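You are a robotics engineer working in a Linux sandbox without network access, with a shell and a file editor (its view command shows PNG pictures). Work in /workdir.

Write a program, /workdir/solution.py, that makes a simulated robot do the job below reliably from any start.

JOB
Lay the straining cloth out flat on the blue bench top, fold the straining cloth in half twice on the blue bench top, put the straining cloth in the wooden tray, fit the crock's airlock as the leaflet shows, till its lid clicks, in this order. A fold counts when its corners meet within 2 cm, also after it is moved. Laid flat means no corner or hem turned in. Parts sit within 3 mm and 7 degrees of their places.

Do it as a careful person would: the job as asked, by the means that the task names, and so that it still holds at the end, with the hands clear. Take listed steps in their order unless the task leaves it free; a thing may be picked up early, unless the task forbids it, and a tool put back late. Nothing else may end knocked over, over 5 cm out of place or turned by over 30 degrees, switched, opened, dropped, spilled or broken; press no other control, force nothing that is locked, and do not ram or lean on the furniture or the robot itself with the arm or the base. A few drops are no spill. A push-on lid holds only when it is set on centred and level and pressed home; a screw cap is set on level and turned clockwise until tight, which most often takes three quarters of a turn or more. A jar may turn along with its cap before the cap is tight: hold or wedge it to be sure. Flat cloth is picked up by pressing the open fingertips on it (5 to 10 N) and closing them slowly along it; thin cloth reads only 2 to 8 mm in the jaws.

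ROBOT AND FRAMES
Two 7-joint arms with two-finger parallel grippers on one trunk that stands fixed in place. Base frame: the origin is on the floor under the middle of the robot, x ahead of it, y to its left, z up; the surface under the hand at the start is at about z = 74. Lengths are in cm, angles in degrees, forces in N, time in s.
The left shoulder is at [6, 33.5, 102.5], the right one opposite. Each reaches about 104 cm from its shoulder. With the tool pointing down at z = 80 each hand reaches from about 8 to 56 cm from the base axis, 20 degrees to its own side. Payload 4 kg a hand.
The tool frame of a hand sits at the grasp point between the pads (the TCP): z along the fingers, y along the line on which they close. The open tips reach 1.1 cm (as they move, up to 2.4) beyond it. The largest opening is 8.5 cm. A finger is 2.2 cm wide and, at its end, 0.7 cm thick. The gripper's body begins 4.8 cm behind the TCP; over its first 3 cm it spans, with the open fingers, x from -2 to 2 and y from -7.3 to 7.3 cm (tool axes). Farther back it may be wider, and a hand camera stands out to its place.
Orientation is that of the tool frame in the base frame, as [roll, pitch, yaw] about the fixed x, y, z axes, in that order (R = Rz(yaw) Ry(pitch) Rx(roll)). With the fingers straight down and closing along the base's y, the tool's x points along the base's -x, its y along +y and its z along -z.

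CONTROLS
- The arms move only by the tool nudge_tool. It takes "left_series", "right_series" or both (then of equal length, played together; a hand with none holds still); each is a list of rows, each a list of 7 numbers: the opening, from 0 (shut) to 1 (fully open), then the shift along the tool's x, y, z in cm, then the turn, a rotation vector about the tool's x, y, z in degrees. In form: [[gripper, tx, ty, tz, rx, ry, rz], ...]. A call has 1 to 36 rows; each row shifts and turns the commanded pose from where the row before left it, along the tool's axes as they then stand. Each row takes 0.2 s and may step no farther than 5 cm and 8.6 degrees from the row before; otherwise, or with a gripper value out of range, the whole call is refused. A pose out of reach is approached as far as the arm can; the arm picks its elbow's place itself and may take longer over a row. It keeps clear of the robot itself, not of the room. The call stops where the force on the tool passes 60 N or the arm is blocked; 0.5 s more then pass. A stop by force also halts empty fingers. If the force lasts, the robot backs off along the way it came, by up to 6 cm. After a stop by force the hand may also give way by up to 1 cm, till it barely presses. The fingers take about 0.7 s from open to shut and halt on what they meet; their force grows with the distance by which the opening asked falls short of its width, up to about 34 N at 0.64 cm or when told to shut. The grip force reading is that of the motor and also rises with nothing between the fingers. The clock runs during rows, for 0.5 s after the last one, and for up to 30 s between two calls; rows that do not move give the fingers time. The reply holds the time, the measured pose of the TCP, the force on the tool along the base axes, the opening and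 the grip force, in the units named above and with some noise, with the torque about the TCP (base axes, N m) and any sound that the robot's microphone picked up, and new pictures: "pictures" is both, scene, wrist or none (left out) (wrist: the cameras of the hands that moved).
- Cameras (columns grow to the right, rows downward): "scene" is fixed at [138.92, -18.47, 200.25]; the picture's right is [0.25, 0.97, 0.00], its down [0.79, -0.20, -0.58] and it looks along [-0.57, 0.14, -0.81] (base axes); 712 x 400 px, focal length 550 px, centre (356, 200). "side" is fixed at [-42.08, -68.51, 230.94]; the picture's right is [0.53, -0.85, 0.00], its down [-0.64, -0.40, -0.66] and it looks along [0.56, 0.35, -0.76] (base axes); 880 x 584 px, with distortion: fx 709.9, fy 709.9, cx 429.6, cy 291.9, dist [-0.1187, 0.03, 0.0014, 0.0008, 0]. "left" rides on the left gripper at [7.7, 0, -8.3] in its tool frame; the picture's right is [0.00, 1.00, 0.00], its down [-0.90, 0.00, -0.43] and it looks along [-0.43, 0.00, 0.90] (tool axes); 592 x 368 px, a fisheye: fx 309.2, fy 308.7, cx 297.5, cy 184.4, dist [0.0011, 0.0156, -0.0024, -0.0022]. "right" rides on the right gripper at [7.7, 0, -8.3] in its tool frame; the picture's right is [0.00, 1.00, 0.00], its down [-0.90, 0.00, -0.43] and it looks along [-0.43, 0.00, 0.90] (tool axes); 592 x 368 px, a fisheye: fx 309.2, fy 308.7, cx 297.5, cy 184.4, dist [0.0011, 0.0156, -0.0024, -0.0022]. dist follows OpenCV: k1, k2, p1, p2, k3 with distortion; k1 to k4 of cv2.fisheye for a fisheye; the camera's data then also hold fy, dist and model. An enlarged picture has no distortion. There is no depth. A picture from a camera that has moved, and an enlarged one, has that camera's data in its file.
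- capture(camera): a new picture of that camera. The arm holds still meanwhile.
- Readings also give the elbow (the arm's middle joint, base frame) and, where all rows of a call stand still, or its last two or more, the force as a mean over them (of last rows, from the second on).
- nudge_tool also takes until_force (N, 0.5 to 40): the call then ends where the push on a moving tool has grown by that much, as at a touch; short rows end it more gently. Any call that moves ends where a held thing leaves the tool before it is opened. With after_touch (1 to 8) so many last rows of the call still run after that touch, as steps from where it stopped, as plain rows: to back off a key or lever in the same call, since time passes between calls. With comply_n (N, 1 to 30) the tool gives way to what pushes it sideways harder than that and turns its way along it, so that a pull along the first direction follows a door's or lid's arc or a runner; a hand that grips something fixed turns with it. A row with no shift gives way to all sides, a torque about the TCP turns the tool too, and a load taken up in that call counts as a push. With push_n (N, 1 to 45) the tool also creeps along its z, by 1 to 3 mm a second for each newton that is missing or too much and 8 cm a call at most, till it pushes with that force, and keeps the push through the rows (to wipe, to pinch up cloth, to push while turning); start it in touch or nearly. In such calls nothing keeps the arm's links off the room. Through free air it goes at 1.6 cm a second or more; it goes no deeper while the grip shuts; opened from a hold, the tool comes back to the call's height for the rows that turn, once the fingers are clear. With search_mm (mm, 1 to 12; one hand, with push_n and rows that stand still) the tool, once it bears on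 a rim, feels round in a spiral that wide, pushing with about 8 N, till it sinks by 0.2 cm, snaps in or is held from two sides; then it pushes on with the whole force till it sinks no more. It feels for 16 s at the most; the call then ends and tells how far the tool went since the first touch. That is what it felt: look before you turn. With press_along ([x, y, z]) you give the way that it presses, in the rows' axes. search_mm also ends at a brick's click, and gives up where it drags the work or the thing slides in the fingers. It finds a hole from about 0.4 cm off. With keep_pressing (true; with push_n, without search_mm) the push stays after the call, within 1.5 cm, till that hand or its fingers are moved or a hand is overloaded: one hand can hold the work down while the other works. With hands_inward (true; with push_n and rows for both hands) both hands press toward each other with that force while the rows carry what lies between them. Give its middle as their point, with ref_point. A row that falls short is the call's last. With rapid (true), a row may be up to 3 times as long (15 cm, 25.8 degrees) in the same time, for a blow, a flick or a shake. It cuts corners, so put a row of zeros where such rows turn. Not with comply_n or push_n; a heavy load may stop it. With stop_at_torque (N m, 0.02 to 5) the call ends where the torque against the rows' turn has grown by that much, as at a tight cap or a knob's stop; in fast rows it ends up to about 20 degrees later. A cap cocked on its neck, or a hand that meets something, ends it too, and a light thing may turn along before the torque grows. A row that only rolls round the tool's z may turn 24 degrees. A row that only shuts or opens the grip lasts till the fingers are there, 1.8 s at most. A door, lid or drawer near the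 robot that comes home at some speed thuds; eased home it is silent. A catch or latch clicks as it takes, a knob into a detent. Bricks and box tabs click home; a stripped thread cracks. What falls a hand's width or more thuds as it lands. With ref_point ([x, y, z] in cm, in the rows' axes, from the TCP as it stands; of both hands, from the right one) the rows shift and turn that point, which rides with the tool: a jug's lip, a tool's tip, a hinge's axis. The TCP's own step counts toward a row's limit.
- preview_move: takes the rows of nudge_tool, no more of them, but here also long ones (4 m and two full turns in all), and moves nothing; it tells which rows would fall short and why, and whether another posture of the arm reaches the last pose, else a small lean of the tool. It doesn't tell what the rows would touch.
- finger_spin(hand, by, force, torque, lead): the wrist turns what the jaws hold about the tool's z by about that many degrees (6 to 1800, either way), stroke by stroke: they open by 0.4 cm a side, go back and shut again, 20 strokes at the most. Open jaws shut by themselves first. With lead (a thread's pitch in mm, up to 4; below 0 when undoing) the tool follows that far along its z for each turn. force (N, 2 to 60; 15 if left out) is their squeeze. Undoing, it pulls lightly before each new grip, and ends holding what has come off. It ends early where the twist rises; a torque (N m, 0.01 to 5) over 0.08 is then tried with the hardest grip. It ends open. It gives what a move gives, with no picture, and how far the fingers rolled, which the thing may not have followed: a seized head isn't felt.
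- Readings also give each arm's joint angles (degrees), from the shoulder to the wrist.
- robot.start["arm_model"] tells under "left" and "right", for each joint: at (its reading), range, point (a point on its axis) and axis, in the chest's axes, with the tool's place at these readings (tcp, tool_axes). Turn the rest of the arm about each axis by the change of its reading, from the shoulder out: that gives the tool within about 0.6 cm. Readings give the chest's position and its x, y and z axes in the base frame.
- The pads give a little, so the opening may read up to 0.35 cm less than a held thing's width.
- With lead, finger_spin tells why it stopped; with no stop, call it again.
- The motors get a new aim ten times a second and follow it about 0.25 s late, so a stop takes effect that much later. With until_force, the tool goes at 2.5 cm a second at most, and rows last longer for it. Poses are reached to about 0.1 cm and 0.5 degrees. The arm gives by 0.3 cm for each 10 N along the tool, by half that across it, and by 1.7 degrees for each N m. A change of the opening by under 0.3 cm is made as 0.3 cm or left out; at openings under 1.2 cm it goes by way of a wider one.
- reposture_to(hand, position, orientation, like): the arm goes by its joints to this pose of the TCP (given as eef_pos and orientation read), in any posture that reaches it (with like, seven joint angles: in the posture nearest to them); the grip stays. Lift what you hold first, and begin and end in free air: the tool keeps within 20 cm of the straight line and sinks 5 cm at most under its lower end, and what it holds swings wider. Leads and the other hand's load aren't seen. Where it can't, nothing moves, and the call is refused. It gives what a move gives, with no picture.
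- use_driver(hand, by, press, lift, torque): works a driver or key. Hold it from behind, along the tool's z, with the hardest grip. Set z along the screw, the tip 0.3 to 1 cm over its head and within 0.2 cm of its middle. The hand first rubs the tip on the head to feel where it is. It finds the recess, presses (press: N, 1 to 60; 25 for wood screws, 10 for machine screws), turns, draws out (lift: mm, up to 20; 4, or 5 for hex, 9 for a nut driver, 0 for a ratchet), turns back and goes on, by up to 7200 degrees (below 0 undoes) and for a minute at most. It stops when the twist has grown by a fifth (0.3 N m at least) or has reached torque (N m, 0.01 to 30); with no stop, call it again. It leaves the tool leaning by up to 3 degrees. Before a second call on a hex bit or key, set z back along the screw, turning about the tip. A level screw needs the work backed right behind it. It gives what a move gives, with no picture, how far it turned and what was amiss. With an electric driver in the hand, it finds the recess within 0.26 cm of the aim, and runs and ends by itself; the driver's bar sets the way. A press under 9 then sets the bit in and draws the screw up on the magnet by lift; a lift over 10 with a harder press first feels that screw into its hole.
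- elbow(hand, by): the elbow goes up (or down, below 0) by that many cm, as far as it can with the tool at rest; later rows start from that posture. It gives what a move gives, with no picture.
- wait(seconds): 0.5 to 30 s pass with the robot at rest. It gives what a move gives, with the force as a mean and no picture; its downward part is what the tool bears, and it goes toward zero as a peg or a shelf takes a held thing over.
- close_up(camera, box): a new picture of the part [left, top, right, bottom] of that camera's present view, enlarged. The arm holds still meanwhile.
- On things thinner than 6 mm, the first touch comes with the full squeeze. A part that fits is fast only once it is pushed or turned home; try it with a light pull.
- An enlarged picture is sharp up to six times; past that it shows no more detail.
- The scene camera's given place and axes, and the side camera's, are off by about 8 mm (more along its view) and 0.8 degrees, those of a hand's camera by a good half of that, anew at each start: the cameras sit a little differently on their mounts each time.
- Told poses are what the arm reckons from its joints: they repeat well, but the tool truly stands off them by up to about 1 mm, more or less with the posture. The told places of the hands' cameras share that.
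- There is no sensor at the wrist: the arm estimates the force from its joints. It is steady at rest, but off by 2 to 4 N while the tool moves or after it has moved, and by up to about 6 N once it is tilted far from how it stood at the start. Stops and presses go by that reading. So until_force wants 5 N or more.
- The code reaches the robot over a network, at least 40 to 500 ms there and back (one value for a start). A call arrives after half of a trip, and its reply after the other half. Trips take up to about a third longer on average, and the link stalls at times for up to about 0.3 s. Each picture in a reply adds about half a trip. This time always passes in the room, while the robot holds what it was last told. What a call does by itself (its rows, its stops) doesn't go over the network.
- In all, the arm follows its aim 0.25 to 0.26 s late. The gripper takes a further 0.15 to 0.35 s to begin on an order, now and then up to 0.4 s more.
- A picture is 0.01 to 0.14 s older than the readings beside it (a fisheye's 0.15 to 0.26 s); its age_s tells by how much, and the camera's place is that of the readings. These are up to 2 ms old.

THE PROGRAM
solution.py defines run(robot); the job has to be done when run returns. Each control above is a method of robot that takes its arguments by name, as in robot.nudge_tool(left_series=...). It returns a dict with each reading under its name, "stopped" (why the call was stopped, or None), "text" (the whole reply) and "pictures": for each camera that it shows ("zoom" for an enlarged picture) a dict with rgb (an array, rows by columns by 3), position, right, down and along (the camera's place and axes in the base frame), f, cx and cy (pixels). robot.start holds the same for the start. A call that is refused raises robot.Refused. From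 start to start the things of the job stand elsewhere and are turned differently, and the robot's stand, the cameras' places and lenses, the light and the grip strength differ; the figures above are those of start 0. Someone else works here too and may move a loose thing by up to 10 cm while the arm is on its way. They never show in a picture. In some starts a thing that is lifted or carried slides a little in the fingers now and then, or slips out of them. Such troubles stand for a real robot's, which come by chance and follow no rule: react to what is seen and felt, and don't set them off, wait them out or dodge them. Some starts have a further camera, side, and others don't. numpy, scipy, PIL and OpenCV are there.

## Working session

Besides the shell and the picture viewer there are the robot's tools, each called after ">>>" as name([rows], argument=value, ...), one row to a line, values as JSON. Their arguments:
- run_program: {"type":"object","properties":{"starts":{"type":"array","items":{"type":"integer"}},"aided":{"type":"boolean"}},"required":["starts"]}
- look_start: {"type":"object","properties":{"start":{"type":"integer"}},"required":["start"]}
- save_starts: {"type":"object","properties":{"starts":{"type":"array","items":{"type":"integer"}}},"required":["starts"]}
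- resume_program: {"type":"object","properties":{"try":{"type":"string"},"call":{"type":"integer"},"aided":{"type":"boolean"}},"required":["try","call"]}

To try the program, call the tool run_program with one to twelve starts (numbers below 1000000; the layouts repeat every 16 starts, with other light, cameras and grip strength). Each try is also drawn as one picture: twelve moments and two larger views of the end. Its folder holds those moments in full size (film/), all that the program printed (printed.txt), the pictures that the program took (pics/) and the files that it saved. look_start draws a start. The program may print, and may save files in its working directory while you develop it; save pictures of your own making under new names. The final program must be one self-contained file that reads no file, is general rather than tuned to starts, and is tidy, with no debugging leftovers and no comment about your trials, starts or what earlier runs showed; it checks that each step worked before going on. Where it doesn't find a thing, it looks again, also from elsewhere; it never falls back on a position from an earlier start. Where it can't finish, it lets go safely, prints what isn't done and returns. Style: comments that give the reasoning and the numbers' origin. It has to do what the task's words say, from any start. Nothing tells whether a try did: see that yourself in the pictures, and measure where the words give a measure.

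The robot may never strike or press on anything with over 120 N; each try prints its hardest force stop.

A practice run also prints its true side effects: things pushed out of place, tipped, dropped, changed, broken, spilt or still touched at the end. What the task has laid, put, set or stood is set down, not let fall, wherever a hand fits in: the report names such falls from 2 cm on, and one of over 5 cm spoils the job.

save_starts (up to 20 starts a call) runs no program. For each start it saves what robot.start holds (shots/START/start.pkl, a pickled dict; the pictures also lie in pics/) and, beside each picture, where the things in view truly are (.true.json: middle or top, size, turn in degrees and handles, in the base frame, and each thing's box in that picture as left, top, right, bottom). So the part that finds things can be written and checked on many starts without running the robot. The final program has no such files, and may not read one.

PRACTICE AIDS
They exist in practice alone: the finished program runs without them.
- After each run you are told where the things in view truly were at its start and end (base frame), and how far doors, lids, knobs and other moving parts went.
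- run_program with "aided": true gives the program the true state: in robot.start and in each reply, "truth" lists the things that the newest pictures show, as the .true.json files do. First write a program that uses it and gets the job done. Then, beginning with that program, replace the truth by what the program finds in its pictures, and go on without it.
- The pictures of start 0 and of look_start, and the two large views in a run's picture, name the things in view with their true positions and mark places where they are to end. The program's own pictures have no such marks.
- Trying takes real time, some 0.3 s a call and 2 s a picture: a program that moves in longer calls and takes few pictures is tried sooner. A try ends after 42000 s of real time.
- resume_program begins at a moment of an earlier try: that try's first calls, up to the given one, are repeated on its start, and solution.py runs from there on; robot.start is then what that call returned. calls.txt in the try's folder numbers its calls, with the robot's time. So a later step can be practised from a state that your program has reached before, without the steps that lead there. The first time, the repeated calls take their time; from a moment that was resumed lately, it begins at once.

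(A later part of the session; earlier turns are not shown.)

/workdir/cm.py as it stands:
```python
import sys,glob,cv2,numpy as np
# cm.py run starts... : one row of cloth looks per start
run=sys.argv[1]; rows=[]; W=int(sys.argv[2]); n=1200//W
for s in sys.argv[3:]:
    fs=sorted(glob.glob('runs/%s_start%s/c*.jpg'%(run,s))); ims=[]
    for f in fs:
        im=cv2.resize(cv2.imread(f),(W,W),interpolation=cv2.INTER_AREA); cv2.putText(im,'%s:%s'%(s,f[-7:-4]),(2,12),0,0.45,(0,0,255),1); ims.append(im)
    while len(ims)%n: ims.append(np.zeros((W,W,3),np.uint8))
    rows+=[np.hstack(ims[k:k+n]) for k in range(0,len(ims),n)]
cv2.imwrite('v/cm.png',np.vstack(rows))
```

>>> run_program(starts=[32,33,34,35,36,37,39,41,43,44,45,47], aided=true)

```text
start 32: the program ran to its end; ended at 830 s after 411 calls; force stops 0; side effects: none; picture: runs/017_start32/film.png
truly, at the start (base frame, cm): straining cloth middle [51.3, -13.0, 76.1], its own corners [[45.2, -5.8, 74.1], [41.5, -16.4, 74.7], [50.7, -24.7, 74.1], [53.1, -5.4, 75.2]], 23% lying open; blue bench top top [72.0, -9.9, 74.0], turned -90.0 degrees; wooden tray top [65.3, -36.8, 74.4], turned -82.0 degrees; cider crock middle [62.9, 17.5, 81.6], turned -142.0 degrees; green neck ring middle [42.8, 41.3, 74.5], turned -165.0 degrees; rubber bung middle [54.8, 31.9, 75.4], turned 73.0 degrees; airlock cup middle [47.1, 22.2, 77.5], turned 139.0 degrees; yellow float middle [61.8, 4.2, 76.0], turned -25.0 degrees; red airlock lid middle [57.8, 41.7, 75.1], turned 44.0 degrees; drilled block middle [45.5, 31.1, 75.5], turned -90.0 degrees
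truly, at the end (base frame, cm): straining cloth middle [56.3, -18.4, 74.7], its own corners [[40.3, -37.0, 74.1], [41.0, -3.4, 74.1], [79.8, -7.4, 74.4], [61.0, -23.8, 77.8]], 63% lying open; blue bench top top [72.0, -9.9, 74.0], turned -90.0 degrees; wooden tray top [65.8, -36.5, 74.4], turned -82.0 degrees; cider crock middle [62.9, 17.5, 81.6], turned -142.0 degrees; green neck ring middle [62.9, 17.4, 87.3], turned -105.0 degrees; rubber bung middle [63.0, 17.4, 89.0], turned 72.0 degrees; airlock cup middle [63.0, 17.4, 91.7], turned 149.0 degrees; yellow float middle [62.9, 17.3, 93.6], turned -27.0 degrees; red airlock lid middle [63.0, 17.4, 95.1], turned 43.0 degrees; drilled block middle [45.5, 31.1, 75.5], turned -90.0 degrees; wooden tray middle [65.8, -36.5, 75.7], turned -82.0 degrees; airlock leaflet middle [87.3, 25.0, 87.3], turned -104.0 degrees

start 33: the program ran to its end; ended at 826 s after 426 calls; force stops 0; side effects: none; picture: runs/017_start33/film.png
truly, at the start (base frame, cm): straining cloth middle [52.8, -3.6, 75.9], its own corners [[45.9, 2.5, 74.1], [41.3, -6.2, 75.3], [51.2, -14.3, 74.3], [64.1, 2.0, 74.1]], 31% lying open; blue bench top top [67.0, 0.1, 74.0], turned -90.0 degrees; wooden tray top [57.1, -36.4, 74.4], turned -85.0 degrees; cider crock middle [70.9, 22.9, 81.6], turned -161.0 degrees; green neck ring middle [51.2, 27.7, 74.5], turned -45.0 degrees; rubber bung middle [59.1, 35.8, 75.4], turned -117.0 degrees; airlock cup middle [47.7, 14.1, 77.5], turned 168.0 degrees; yellow float middle [46.6, 36.5, 76.0], turned 124.0 degrees; red airlock lid middle [62.7, 49.5, 75.1], turned 82.0 degrees; drilled block middle [40.5, 41.1, 75.5], turned -90.0 degrees; wooden tray middle [57.1, -36.4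, 75.7], turned -85.0 degrees; airlock leaflet middle [90.3, 38.6, 87.3], turned -91.0 degrees
truly, at the end (base frame, cm): straining cloth middle [46.6, -13.5, 74.3], its own corners [[31.3, 3.5, 71.0], [31.8, -30.7, 69.9], [58.3, -22.7, 75.7], [65.1, -2.4, 74.1]], 69% lying open; blue bench top top [67.0, 0.1, 74.0], turned -90.0 degrees; wooden tray top [57.8, -35.9, 74.4], turned -86.0 degrees; cider crock middle [70.9, 22.9, 81.6], turned -161.0 degrees; green neck ring middle [70.9, 22.9, 87.3], turned -60.0 degrees; rubber bung middle [70.9, 22.9, 89.0], turned -117.0 degrees; airlock cup middle [70.8, 22.8, 91.7], turned 174.0 degrees; yellow float middle [70.8, 22.7, 93.6], turned 159.0 degrees; red airlock lid middle [70.8, 22.8, 95.1], turned 90.0 degrees; wooden tray middle [57.8, -35.9, 75.7], turned -86.0 degrees; drilled block middle [40.5, 41.1, 75.5], turned -90.0 degrees

start 34: the program ran to its end; ended at 680 s after 351 calls; force stops 0; side effects: none; picture: runs/017_start34/film.png
truly, at the start (base frame, cm): straining cloth middle [54.4, -10.2, 76.0], its own corners [[45.7, -6.3, 74.1], [44.2, -15.3, 77.3], [58.0, -20.3, 74.1], [63.6, 2.7, 74.1]], 29% lying open; blue bench top top [72.0, -4.9, 74.0], turned -90.0 degrees; wooden tray top [60.4, -44.0, 74.4], turned -63.0 degrees; cider crock middle [74.3, 15.7, 81.6], turned 157.0 degrees; green neck ring middle [56.0, 20.1, 74.5], turned 99.0 degrees; rubber bung middle [60.6, 29.5, 75.4], turned -63.0 degrees; airlock cup middle [50.2, 14.8, 75.7], turned 83.0 degrees; yellow float middle [64.0, 35.1, 76.0], turned 131.0 degrees; red airlock lid middle [62.7, 42.3, 75.1], turned -14.0 degrees; drilled block middle [45.5, 36.1, 75.5], turned -90.0 degrees
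truly, at the end (base frame, cm): straining cloth middle [58.5, -45.3, 75.3], its own corners [[65.0, -34.5, 74.6], [64.0, -34.0, 74.8], [56.8, -37.1, 74.5], [61.3, -34.6, 74.5]], 24% lying open; blue bench top top [72.0, -4.9, 74.0], turned -90.0 degrees; wooden tray top [60.8, -44.1, 74.4], turned -63.0 degrees; cider crock middle [74.3, 15.7, 81.6], turned 157.0 degrees; green neck ring middle [74.4, 15.8, 87.3], turned 39.0 degrees; rubber bung middle [74.4, 15.7, 89.0], turned -63.0 degrees; airlock cup middle [74.4, 15.7, 91.7], turned 75.0 degrees; yellow float middle [74.4, 15.6, 93.6], turned 142.0 degrees; red airlock lid middle [74.4, 15.7, 95.1], turned -14.0 degrees; drilled block middle [45.5, 36.1, 75.5], turned -90.0 degrees; wooden tray middle [60.8, -44.1, 75.7], turned -63.0 degrees

start 35: the program ran to its end; ended at 700 s after 326 calls; force stops 0; side effects: none; picture: runs/017_start35/film.png
truly, at the start (base frame, cm): straining cloth middle [57.8, -1.9, 76.2], its own corners [[50.2, 4.1, 74.1], [47.2, -5.3, 76.2], [59.1, -11.5, 74.1], [57.9, 4.8, 76.3]], 23% lying open; blue bench top top [72.0, -4.9, 74.0], turned -90.0 degrees; wooden tray top [62.3, -39.1, 74.4], turned -114.0 degrees; cider crock middle [71.4, 21.3, 81.6], turned -75.0 degrees; green neck ring middle [47.1, 11.1, 74.5], turned 108.0 degrees; rubber bung middle [60.1, 36.0, 75.4], turned -54.0 degrees; airlock cup middle [64.6, 46.6, 77.5], turned 21.0 degrees; yellow float middle [51.4, 26.3, 76.0], turned -74.0 degrees; red airlock lid middle [53.3, 46.0, 75.1], turned -59.0 degrees; drilled block middle [45.5, 36.1, 75.5], turned -90.0 degrees
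truly, at the end (base frame, cm): straining cloth middle [64.6, -33.9, 76.3], its own corners [[67.2, -26.4, 79.6], [60.2, -33.9, 80.4], [61.4, -31.1, 78.6], [61.3, -27.8, 77.1]], 14% lying open; blue bench top top [72.0, -4.9, 74.0], turned -90.0 degrees; wooden tray top [63.0, -39.0, 74.4], turned -113.0 degrees; cider crock middle [71.5, 21.3, 81.6], turned -75.0 degrees; green neck ring middle [71.5, 21.3, 87.3], turned 108.0 degrees; rubber bung middle [71.5, 21.3, 89.0], turned -56.0 degrees; airlock cup middle [71.5, 21.3, 91.7], turned 21.0 degrees; yellow float middle [71.5, 21.2, 93.6], turned -77.0 degrees; red airlock lid middle [71.5, 21.3, 95.1], turned -59.0 degrees; drilled block middle [45.5, 36.1, 75.5], turned -90.0 degrees; wooden tray middle [63.0, -39.0, 75.7], turned -113.0 degrees

start 36: the program ran to its end; ended at 831 s after 372 calls; force stops 0; side effects: none; picture: runs/017_start36/film.png
truly, at the start (base frame, cm): straining cloth middle [55.4, 0.8, 75.9], its own corners [[48.2, 7.1, 74.1], [43.9, -2.7, 75.1], [55.7, -9.5, 74.1], [66.9, 6.8, 74.1]], 29% lying open; blue bench top top [72.0, 0.1, 74.0], turned -90.0 degrees; wooden tray top [57.8, -32.9, 74.4], turned -94.0 degrees; cider crock middle [73.3, 20.7, 81.6], turned 149.0 degrees; green neck ring middle [50.2, 16.3, 74.5], turned -139.0 degrees; rubber bung middle [69.1, 45.4, 75.4], turned -175.0 degrees; airlock cup middle [59.9, 31.8, 77.5], turned -69.0 degrees; yellow float middle [58.6, 25.2, 76.0], turned -151.0 degrees; red airlock lid middle [56.1, 43.5, 75.1], turned -17.0 degrees; drilled block middle [45.5, 41.1, 75.5], turned -90.0 degrees; wooden tray middle [57.8, -32.9, 75.7], turned -94.0 degrees
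truly, at the end (base frame, cm): straining cloth middle [63.3, -12.2, 74.8], its own corners [[40.2, -17.5, 74.1], [64.6, -18.7, 74.4], [76.9, -10.7, 76.6], [55.3, -2.8, 74.9]], 41% lying open; blue bench top top [72.0, 0.1, 74.0], turned -90.0 degrees; wooden tray top [58.9, -32.8, 74.4], turned -93.0 degrees; cider crock middle [73.3, 20.7, 81.6], turned 149.0 degrees; green neck ring middle [73.3, 20.7, 87.3], turned -139.0 degrees; rubber bung middle [73.3, 20.7, 89.0], turned -179.0 degrees; airlock cup middle [73.4, 20.7, 91.7], turned -69.0 degrees; yellow float middle [73.4, 20.8, 93.6], turned -149.0 degrees; red airlock lid middle [61.1, 37.2, 75.1], turned -18.0 degrees; drilled block middle [45.5, 41.1, 75.5], turned -90.0 degrees; wooden tray middle [58.9, -32.8, 75.7], turned -93.0 degrees; airlock leaflet middle [93.9, 38.8, 87.3], turned -89.0 degrees

start 37: the program ran to its end; ended at 814 s after 417 calls; force stops 0; side effects: straining cloth on the floor; picture: runs/017_start37/film.png
truly, at the start (base frame, cm): straining cloth middle [53.7, -0.9, 75.8], its own corners [[45.0, 3.2, 74.1], [43.0, -6.2, 76.1], [56.5, -12.4, 74.1], [65.0, 12.3, 74.1]], 32% lying open; blue bench top top [72.0, 0.1, 74.0], turned -90.0 degrees; wooden tray top [58.2, -33.1, 74.4], turned -102.0 degrees; cider crock middle [69.9, 44.1, 81.6], turned 91.0 degrees; green neck ring middle [49.8, 29.3, 74.5], turned 175.0 degrees; rubber bung middle [58.3, 52.3, 75.4], turned 16.0 degrees; airlock cup middle [66.3, 14.3, 77.5], turned 80.0 degrees; yellow float middle [69.4, 24.7, 76.0], turned 39.0 degrees; red airlock lid middle [52.3, 22.2, 75.1], turned -99.0 degrees; drilled block middle [45.5, 41.1, 75.5], turned -90.0 degrees
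truly, at the end (base frame, cm): straining cloth middle [39.6, -16.4, 1.2], its own corners [[35.8, 1.6, 0.1], [37.3, -29.7, 0.1], [42.7, -34.2, 0.1], [42.5, -1.2, 0.1]], 27% lying open; blue bench top top [72.0, 0.1, 74.0], turned -90.0 degrees; wooden tray top [59.2, -32.9, 74.4], turned -101.0 degrees; cider crock middle [69.9, 44.1, 81.6], turned 91.0 degrees; green neck ring middle [69.9, 44.1, 87.3], turned -140.0 degrees; rubber bung middle [69.9, 44.1, 89.0], turned 17.0 degrees; airlock cup middle [69.9, 44.0, 91.7], turned 88.0 degrees; yellow float middle [69.9, 44.1, 93.6], turned 48.0 degrees; red airlock lid middle [69.9, 44.0, 95.1], turned -90.0 degrees; drilled block middle [45.5, 41.1, 75.5], turned -90.0 degrees; wooden tray middle [59.2, -32.9, 75.7], turned -101.0 degrees; airlock leaflet middle [90.2, 30.6, 87.3], turned -96.0 degrees

start 39: the program ran to its end; ended at 831 s after 412 calls; force stops 0; side effects: airlock cup is still touched; airlock lid is still touched; picture: runs/017_start39/film.png
truly, at the start (base frame, cm): straining cloth middle [58.1, 9.5, 76.1], its own corners [[50.3, 13.6, 74.1], [47.1, 5.1, 75.0], [62.4, -2.1, 74.1], [58.1, 13.5, 77.2]], 24% lying open; blue bench top top [77.0, 5.1, 74.0], turned -90.0 degrees; wooden tray top [70.4, -31.6, 74.4], turned -63.0 degrees; cider crock middle [70.5, 38.8, 81.6], turned -137.0 degrees; green neck ring middle [56.1, 38.1, 74.5], turned 173.0 degrees; rubber bung middle [54.9, 57.5, 75.4], turned 16.0 degrees; airlock cup middle [55.3, 25.8, 75.7], turned -164.0 degrees; yellow float middle [57.1, 21.6, 76.0], turned 119.0 degrees; red airlock lid middle [67.2, 55.2, 75.1], turned -23.0 degrees
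truly, at the end (base frame, cm): straining cloth middle [74.0, -5.8, 75.0], its own corners [[58.4, -19.9, 74.4], [70.5, -14.1, 75.1], [86.2, 8.3, 77.2], [67.7, 12.1, 75.1]], 40% lying open; blue bench top top [77.0, 5.1, 74.0], turned -90.0 degrees; wooden tray top [70.9, -31.3, 74.4], turned -63.0 degrees; cider crock middle [70.5, 38.8, 81.6], turned -137.0 degrees; green neck ring middle [70.5, 38.8, 87.3], turned -156.0 degrees; rubber bung middle [70.6, 38.8, 89.0], turned 15.0 degrees; airlock cup middle [70.6, 38.8, 91.7], turned 26.0 degrees; yellow float middle [70.6, 38.9, 93.6], turned 119.0 degrees; red airlock lid middle [70.6, 38.8, 95.1], turned -30.0 degrees; airlock leaflet middle [93.9, 39.8, 87.3], turned -78.0 degrees; drilled block middle [50.5, 46.1, 75.5], turned -90.0 degrees; wooden tray middle [70.9, -31.3, 75.7], turned -63.0 degrees

start 41: the program ran to its end; ended at 804 s after 399 calls; force stops 0; side effects: none; picture: runs/017_start41/film.png
truly, at the start (base frame, cm): straining cloth middle [62.7, -8.9, 75.9], its own corners [[54.6, -5.9, 74.1], [53.5, -15.1, 75.2], [69.6, -15.1, 74.1], [62.3, -5.8, 77.5]], 25% lying open; blue bench top top [72.0, -9.9, 74.0], turned -90.0 degrees; wooden tray top [64.2, -51.4, 74.4], turned -71.0 degrees; cider crock middle [73.4, 18.1, 81.6], turned 141.0 degrees; green neck ring middle [61.3, 39.7, 74.5], turned -101.0 degrees; rubber bung middle [56.4, 29.4, 75.4], turned -124.0 degrees; airlock cup middle [72.1, 35.0, 77.5], turned -158.0 degrees; yellow float middle [40.8, 22.2, 76.0], turned 87.0 degrees; red airlock lid middle [60.4, 19.6, 75.1], turned -32.0 degrees; drilled block middle [45.5, 31.1, 75.5], turned -90.0 degrees
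truly, at the end (base frame, cm): straining cloth middle [60.4, -22.0, 74.3], its own corners [[41.0, -4.6, 74.1], [40.8, -39.3, 74.1], [77.3, -34.6, 74.1], [77.2, -9.2, 74.1]], 93% lying open; blue bench top top [72.0, -9.9, 74.0], turned -90.0 degrees; wooden tray top [64.9, -50.9, 74.4], turned -70.0 degrees; cider crock middle [73.4, 18.1, 81.6], turned 141.0 degrees; green neck ring middle [73.5, 18.1, 87.3], turned -100.0 degrees; rubber bung middle [73.5, 18.1, 89.0], turned -122.0 degrees; airlock cup middle [73.5, 18.1, 91.7], turned -156.0 degrees; yellow float middle [73.6, 18.0, 93.6], turned 52.0 degrees; red airlock lid middle [73.5, 18.1, 95.1], turned -60.0 degrees; drilled block middle [45.5, 31.1, 75.5], turned -90.0 degrees; wooden tray middle [64.9, -50.9, 75.7], turned -70.0 degrees

start 43: the program ran to its end; ended at 815 s after 405 calls; force stops 0; side effects: none; picture: runs/017_start43/film.png
truly, at the start (base frame, cm): straining cloth middle [50.9, -17.2, 76.0], its own corners [[44.8, -9.6, 74.1], [40.7, -20.8, 75.3], [51.9, -28.4, 74.1], [67.4, -10.0, 74.1]], 28% lying open; blue bench top top [67.0, -14.9, 74.0], turned -90.0 degrees; wooden tray top [53.0, -43.3, 74.4], turned -102.0 degrees; cider crock middle [69.7, 7.4, 81.6], turned -26.0 degrees; green neck ring middle [46.3, 34.5, 74.5], turned 172.0 degrees; rubber bung middle [57.3, 34.2, 75.4], turned -58.0 degrees; airlock cup middle [49.8, 0.0, 77.5], turned 157.0 degrees; yellow float middle [57.2, 24.3, 76.0], turned 123.0 degrees; red airlock lid middle [49.4, 8.1, 75.1], turned 70.0 degrees; wooden tray middle [53.0, -43.3, 75.7], turned -102.0 degrees; drilled block middle [40.5, 26.1, 75.5], turned -90.0 degrees
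truly, at the end (base frame, cm): straining cloth middle [42.6, -24.6, 74.4], its own corners [[29.3, -8.9, 70.0], [32.9, -41.1, 68.4], [49.5, -29.4, 77.9], [65.2, -17.2, 74.1]], 52% lying open; blue bench top top [67.0, -14.9, 74.0], turned -90.0 degrees; wooden tray top [54.3, -43.6, 74.4], turned -101.0 degrees; cider crock middle [69.7, 7.4, 81.6], turned -26.0 degrees; green neck ring middle [69.8, 7.4, 87.3], turned 112.0 degrees; rubber bung middle [69.7, 7.4, 89.1], turned -60.0 degrees; airlock cup middle [69.9, 7.3, 91.8], turned 156.0 degrees; yellow float middle [70.1, 7.4, 93.7], turned 128.0 degrees; red airlock lid middle [70.1, 7.3, 95.2], turned 70.0 degrees; drilled block middle [40.5, 26.1, 75.5], turned -90.0 degrees; wooden tray middle [54.3, -43.6, 75.7], turned -101.0 degrees; airlock leaflet middle [89.9, 25.1, 87.3], turned -90.0 degrees

start 44: the program ran to its end; ended at 832 s after 379 calls; force stops 0; side effects: airlock lid is still touched; picture: runs/017_start44/film.png
truly, at the start (base frame, cm): straining cloth middle [65.4, -8.4, 76.0], its own corners [[58.0, -1.4, 74.1], [53.0, -10.4, 75.5], [65.7, -21.6, 74.1], [77.4, -1.4, 74.1]], 29% lying open; blue bench top top [77.0, -9.9, 74.0], turned -90.0 degrees; wooden tray top [73.8, -43.1, 74.4], turned -89.0 degrees; cider crock middle [72.3, 18.3, 81.6], turned -85.0 degrees; green neck ring middle [58.4, 27.7, 74.5], turned -6.0 degrees; rubber bung middle [59.2, 17.2, 75.4], turned 114.0 degrees; airlock cup middle [71.9, 37.9, 77.5], turned 16.0 degrees; yellow float middle [47.8, 37.1, 76.0], turned 102.0 degrees; red airlock lid middle [60.5, 44.2, 75.1], turned 139.0 degrees; drilled block middle [50.5, 31.1, 75.5], turned -90.0 degrees
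truly, at the end (base frame, cm): straining cloth middle [54.6, -23.7, 73.8], its own corners [[76.9, -10.0, 74.1], [60.2, -34.2, 75.7], [41.3, -39.1, 66.4], [40.3, -7.3, 71.6]], 71% lying open; blue bench top top [77.0, -9.9, 74.0], turned -90.0 degrees; wooden tray top [73.9, -43.9, 74.4], turned -89.0 degrees; cider crock middle [72.3, 18.3, 81.6], turned -85.0 degrees; green neck ring middle [72.3, 18.3, 87.3], turned -5.0 degrees; rubber bung middle [72.3, 18.4, 89.0], turned 145.0 degrees; airlock cup middle [72.2, 18.4, 91.7], turned 16.0 degrees; yellow float middle [72.2, 18.4, 93.6], turned 164.0 degrees; red airlock lid middle [72.3, 18.4, 95.2], turned 139.0 degrees; airlock leaflet middle [95.5, 28.1, 87.3], turned -75.0 degrees; drilled block middle [50.5, 31.1, 75.5], turned -90.0 degrees; wooden tray middle [73.9, -43.9, 75.7], turned -89.0 degrees

start 45: the program ran to its end; ended at 831 s after 399 calls; force stops 0; side effects: none; picture: runs/017_start45/film.png
truly, at the start (base frame, cm): straining cloth middle [49.6, -8.1, 76.0], its own corners [[42.3, -3.0, 74.1], [39.2, -12.9, 74.6], [50.9, -17.3, 74.1], [59.8, -2.0, 74.1]], 26% lying open; blue bench top top [67.0, -4.9, 74.0], turned -90.0 degrees; wooden tray top [62.3, -40.5, 74.4], turned -105.0 degrees; cider crock middle [67.6, 15.7, 81.6], turned -119.0 degrees; green neck ring middle [52.9, 8.2, 74.5], turned -54.0 degrees; rubber bung middle [36.0, 28.5, 75.4], turned -149.0 degrees; airlock cup middle [57.7, 29.1, 77.5], turned -47.0 degrees; yellow float middle [58.7, 52.2, 76.0], turned -109.0 degrees; red airlock lid middle [49.8, 30.2, 75.1], turned 48.0 degrees; drilled block middle [40.5, 36.1, 75.5], turned -90.0 degrees
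truly, at the end (base frame, cm): straining cloth middle [67.1, -16.5, 75.4], its own corners [[61.1, -9.7, 75.0], [73.5, -6.2, 74.1], [47.9, -18.8, 74.4], [66.5, -24.1, 74.7]], 31% lying open; blue bench top top [67.0, -4.9, 74.0], turned -90.0 degrees; wooden tray top [63.0, -40.8, 74.4], turned -105.0 degrees; cider crock middle [67.6, 15.7, 81.6], turned -119.0 degrees; green neck ring middle [67.7, 15.7, 87.3], turned -54.0 degrees; rubber bung middle [67.5, 15.7, 89.0], turned 136.0 degrees; airlock cup middle [67.5, 15.6, 91.7], turned -43.0 degrees; yellow float middle [67.6, 15.7, 93.6], turned -104.0 degrees; red airlock lid middle [67.5, 15.6, 95.1], turned 30.0 degrees; airlock leaflet middle [87.7, 29.3, 87.3], turned -93.0 degrees; wooden tray middle [63.0, -40.8, 75.7], turned -105.0 degrees; drilled block middle [40.5, 36.1, 75.5], turned -90.0 degrees

start 47: the program ran to its end; ended at 833 s after 362 calls; force stops 0; side effects: airlock lid is still touched; picture: runs/017_start47/film.png
truly, at the start (base frame, cm): straining cloth middle [59.5, -7.4, 75.8], its own corners [[51.7, -1.5, 74.1], [48.5, -12.0, 76.1], [63.0, -19.4, 74.1], [71.8, 3.8, 74.1]], 31% lying open; blue bench top top [72.0, -4.9, 74.0], turned -90.0 degrees; wooden tray top [63.3, -39.1, 74.4], turned -110.0 degrees; cider crock middle [64.2, 12.6, 81.6], turned 69.0 degrees; green neck ring middle [48.0, 25.6, 74.5], turned 70.0 degrees; rubber bung middle [53.7, 34.9, 75.4], turned -172.0 degrees; airlock cup middle [48.0, 14.8, 77.5], turned 165.0 degrees; yellow float middle [50.6, 9.8, 76.0], turned -43.0 degrees; red airlock lid middle [63.3, 31.0, 75.1], turned 84.0 degrees; drilled block middle [45.5, 36.1, 75.5], turned -90.0 degrees
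truly, at the end (base frame, cm): straining cloth middle [56.9, -19.9, 75.0], its own corners [[61.1, -23.1, 79.8], [69.8, -11.9, 75.4], [39.4, -14.6, 74.3], [43.9, -31.1, 74.1]], 44% lying open; blue bench top top [72.0, -4.9, 74.0], turned -90.0 degrees; wooden tray top [64.3, -39.2, 74.4], turned -109.0 degrees; cider crock middle [64.2, 12.6, 81.6], turned 69.0 degrees; green neck ring middle [64.2, 12.6, 87.3], turned 97.0 degrees; rubber bung middle [64.2, 12.6, 89.0], turned -173.0 degrees; airlock cup middle [64.2, 12.6, 91.7], turned 165.0 degrees; yellow float middle [64.2, 12.6, 93.6], turned -42.0 degrees; red airlock lid middle [63.3, 30.9, 75.1], turned 84.0 degrees; drilled block middle [45.5, 36.1, 75.5], turned -90.0 degrees; airlock leaflet middle [93.7, 35.1, 87.3], turned -92.0 degrees; wooden tray middle [64.3, -39.2, 75.7], turned -109.0 degrees
```

```bash
cd /workdir; python3 cm.py 017 150 32 33 34 35; cp v/cm.png v/cm1.png; python3 cm.py 017 150 36 37 39 41;  cp v/cm.png v/cm2.png; python3 cm.py 017 150 43 44 45 47; for s in 32 33 34 35 36 37 39 41 43 44 45 47; do echo == $s; grep -E '^(MISSES|Laying|Starting|The fing|CLOTH END|END|Stopped|Done|Fitting|CRASH)' runs/017_start$s/log.txt | cut -c1-170; grep FRONT runs/017_start$s/log.txt | tail -1 | sed 's/.*) \[/[/'; done
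```

```text
== 32
Laying the cloth flat: the cloth would not slide to the bench's edge
Laying the cloth flat: the cloth would not slide to the bench's edge
Laying the cloth flat: the cloth would not slide to the bench's edge
CLOTH END 662.9 {'fit the bung', 'put it in the tray', 'fit the ring', 'fit the float', 'lay the cloth flat', 'fit the lid', 'fold it twice', 'fit the cup'} {'name': 'str
Done.
END 830.1
['hem', 'left', 'near', 'faces', 'right', 'faces', 'faces', 'faces', 'far']
== 33
Laying the cloth flat: the cloth would not slide to the bench's edge
Laying the cloth flat: the cloth would not slide to the bench's edge
Laying the cloth flat: the cloth would not slide to the bench's edge
Laying the cloth flat: the cloth would not slide to the bench's edge
Laying the cloth flat: the cloth would not slide to the bench's edge
Laying the cloth flat: the cloth would not slide to the bench's edge
CLOTH END 668.1 {'fit the lid', 'fit the ring', 'fit the cup', 'fit the bung', 'fit the float', 'lay the cloth flat', 'put it in the tray', 'fold it twice'} {'name': 'str
Done.
END 826.0
['hem', 'faces', 'faces', 'faces', 'far', 'faces', 'faces', 'faces', 'far']
== 34
MISSES [0.97 0.83 0.5  0.46]
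MISSES [-0.03  1.06  0.43  0.34]
CLOTH END 521.4 {'fit the ring', 'fit the float', 'fit the lid', 'fit the bung', 'fit the cup'} {'name': 'straining cloth', 'centre': [58.5, -45.3, 75.3], 'corners': [[48
Done.
END 680.0
['hem', 'faces', 'left']
== 35
MISSES [0.84 0.7  0.36 0.35]
MISSES [0.92 1.08 1.47 0.87]
Starting over with the cloth: a move was stopped: stopped in row 5 (right hand): the held thing left the tool; the commanded pose 
Starting over with the cloth: the cloth is not to be seen on the bench
Starting over with the cloth: the cloth is not to be seen on the bench
CLOTH END 537.1 {'fit the lid', 'lay the cloth flat', 'put it in the tray', 'fit the ring', 'fold it twice', 'fit the cup', 'fit the float', 'fit the bung'} {'name': 'str
Done.
END 699.4
['hem']
== 36
MISSES [0.86 3.38 0.03 2.57]
Starting over with the cloth: the corners of the fold do not meet
CLOTH END 674.5 {'fold it twice', 'fit the bung', 'fit the float', 'fit the lid', 'fit the ring', 'lay the cloth flat', 'put it in the tray', 'fit the cup'} {'name': 'str
CRASH Traceback (most recent call last):
END 831.2
FRONT None ['near', 'hem']
== 37
Laying the cloth flat: the cloth would not slide to the bench's edge
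Laying the cloth flat: the cloth would not slide to the bench's edge
MISSES [0.77 1.56 0.24 2.35]
Starting over with the cloth: the corners of the fold do not meet
Laying the cloth flat: the cloth would not slide to the bench's edge
CLOTH END 669.6 {'lay the cloth flat', 'fit the lid', 'fold it twice', 'fit the float', 'fit the ring', 'fit the cup', 'put it in the tray', 'fit the bung'} {'name': 'str
Done.
END 813.6
['far', 'faces']
== 39
MISSES [1.   0.42 0.59 0.1 ]
MISSES [ 0.42 -0.1   0.45  3.94]
Starting over with the cloth: the corners of the fold do not meet
Laying the cloth flat: a hand does not hold the cloth
Laying the cloth flat: the cloth would not slide to the bench's edge
CLOTH END 677.5 {'lay the cloth flat', 'fit the cup', 'fold it twice', 'fit the float', 'fit the bung', 'fit the lid', 'put it in the tray', 'fit the ring'} {'name': 'str
CRASH Traceback (most recent call last):
END 830.8
['hem', None, 'hem', 'hem', 'faces', 'left']
== 41
Laying the cloth flat: the cloth would not slide to the bench's edge
Laying the cloth flat: the cloth would not slide to the bench's edge
Laying the cloth flat: the cloth would not slide to the bench's edge
Laying the cloth flat: the cloth would not slide to the bench's edge
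Laying the cloth flat: the cloth would not slide to the bench's edge
Laying the cloth flat: the cloth would not slide to the bench's edge
CLOTH END 659.2 {'fit the ring', 'fold it twice', 'fit the bung', 'fit the float', 'fit the cup', 'put it in the tray', 'lay the cloth flat', 'fit the lid'} {'name': 'str
Done.
END 803.6
FRONT None ['hem', 'faces', 'faces', 'faces', 'far', 'faces', 'faces', 'faces']
== 43
MISSES [1.38 1.09 0.45 0.93]
MISSES [ 0.09  2.61 -0.36  1.76]
Starting over with the cloth: the corners of the fold do not meet
Laying the cloth flat: a move was stopped: stopped in row 1 (right hand): the arm was blocked; the commanded pose is now th
Laying the cloth flat: a move was stopped: stopped in row 1 (right hand): the arm was blocked; the commanded pose is now th
Laying the cloth flat: a move was stopped: stopped in row 1 (right hand): the arm was blocked; the commanded pose is now th
CLOTH END 670.3 {'fit the lid', 'fit the float', 'put it in the tray', 'fold it twice', 'fit the ring', 'fit the cup', 'fit the bung'} {'name': 'straining cloth', 'centre
Done.
END 815.3
['hem', 'hem', 'hem', 'hem']
== 44
Laying the cloth flat: the cloth would not slide to the bench's edge
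Laying the cloth flat: the cloth would not slide to the bench's edge
CLOTH END 673.3 {'fit the lid', 'put it in the tray', 'fit the ring', 'fit the float', 'fit the bung', 'fold it twice', 'fit the cup', 'lay the cloth flat'} {'name': 'str
CRASH Traceback (most recent call last):
END 832.2
['hem', 'faces', 'left', 'faces', 'faces', 'faces', 'right', 'faces']
== 45
Laying the cloth flat: the cloth would not slide to the bench's edge
MISSES [0.32 0.6  0.38 0.66]
MISSES [0.25 2.98 0.39 2.14]
Starting over with the cloth: the corners of the fold do not meet
CLOTH END 686.8 {'fit the bung', 'fit the cup', 'fit the ring', 'lay the cloth flat', 'fit the float', 'fold it twice', 'fit the lid', 'put it in the tray'} {'name': 'str
CRASH Traceback (most recent call last):
END 830.9
['hem', 'hem', 'hem']
== 47
Laying the cloth flat: the cloth would not slide to the bench's edge
MISSES [1.2  0.58 0.21 0.53]
Starting over with the cloth: the cloth would not slide to the bench's edge
CLOTH END 664.9 {'lay the cloth flat', 'fit the lid', 'fit the bung', 'fit the ring', 'fit the float', 'fit the cup', 'fold it twice', 'put it in the tray'} {'name': 'str
Fitting the airlock: the fingers missed the ring
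CRASH Traceback (most recent call last):
END 832.4
FRONT None ['left', 'near']
```

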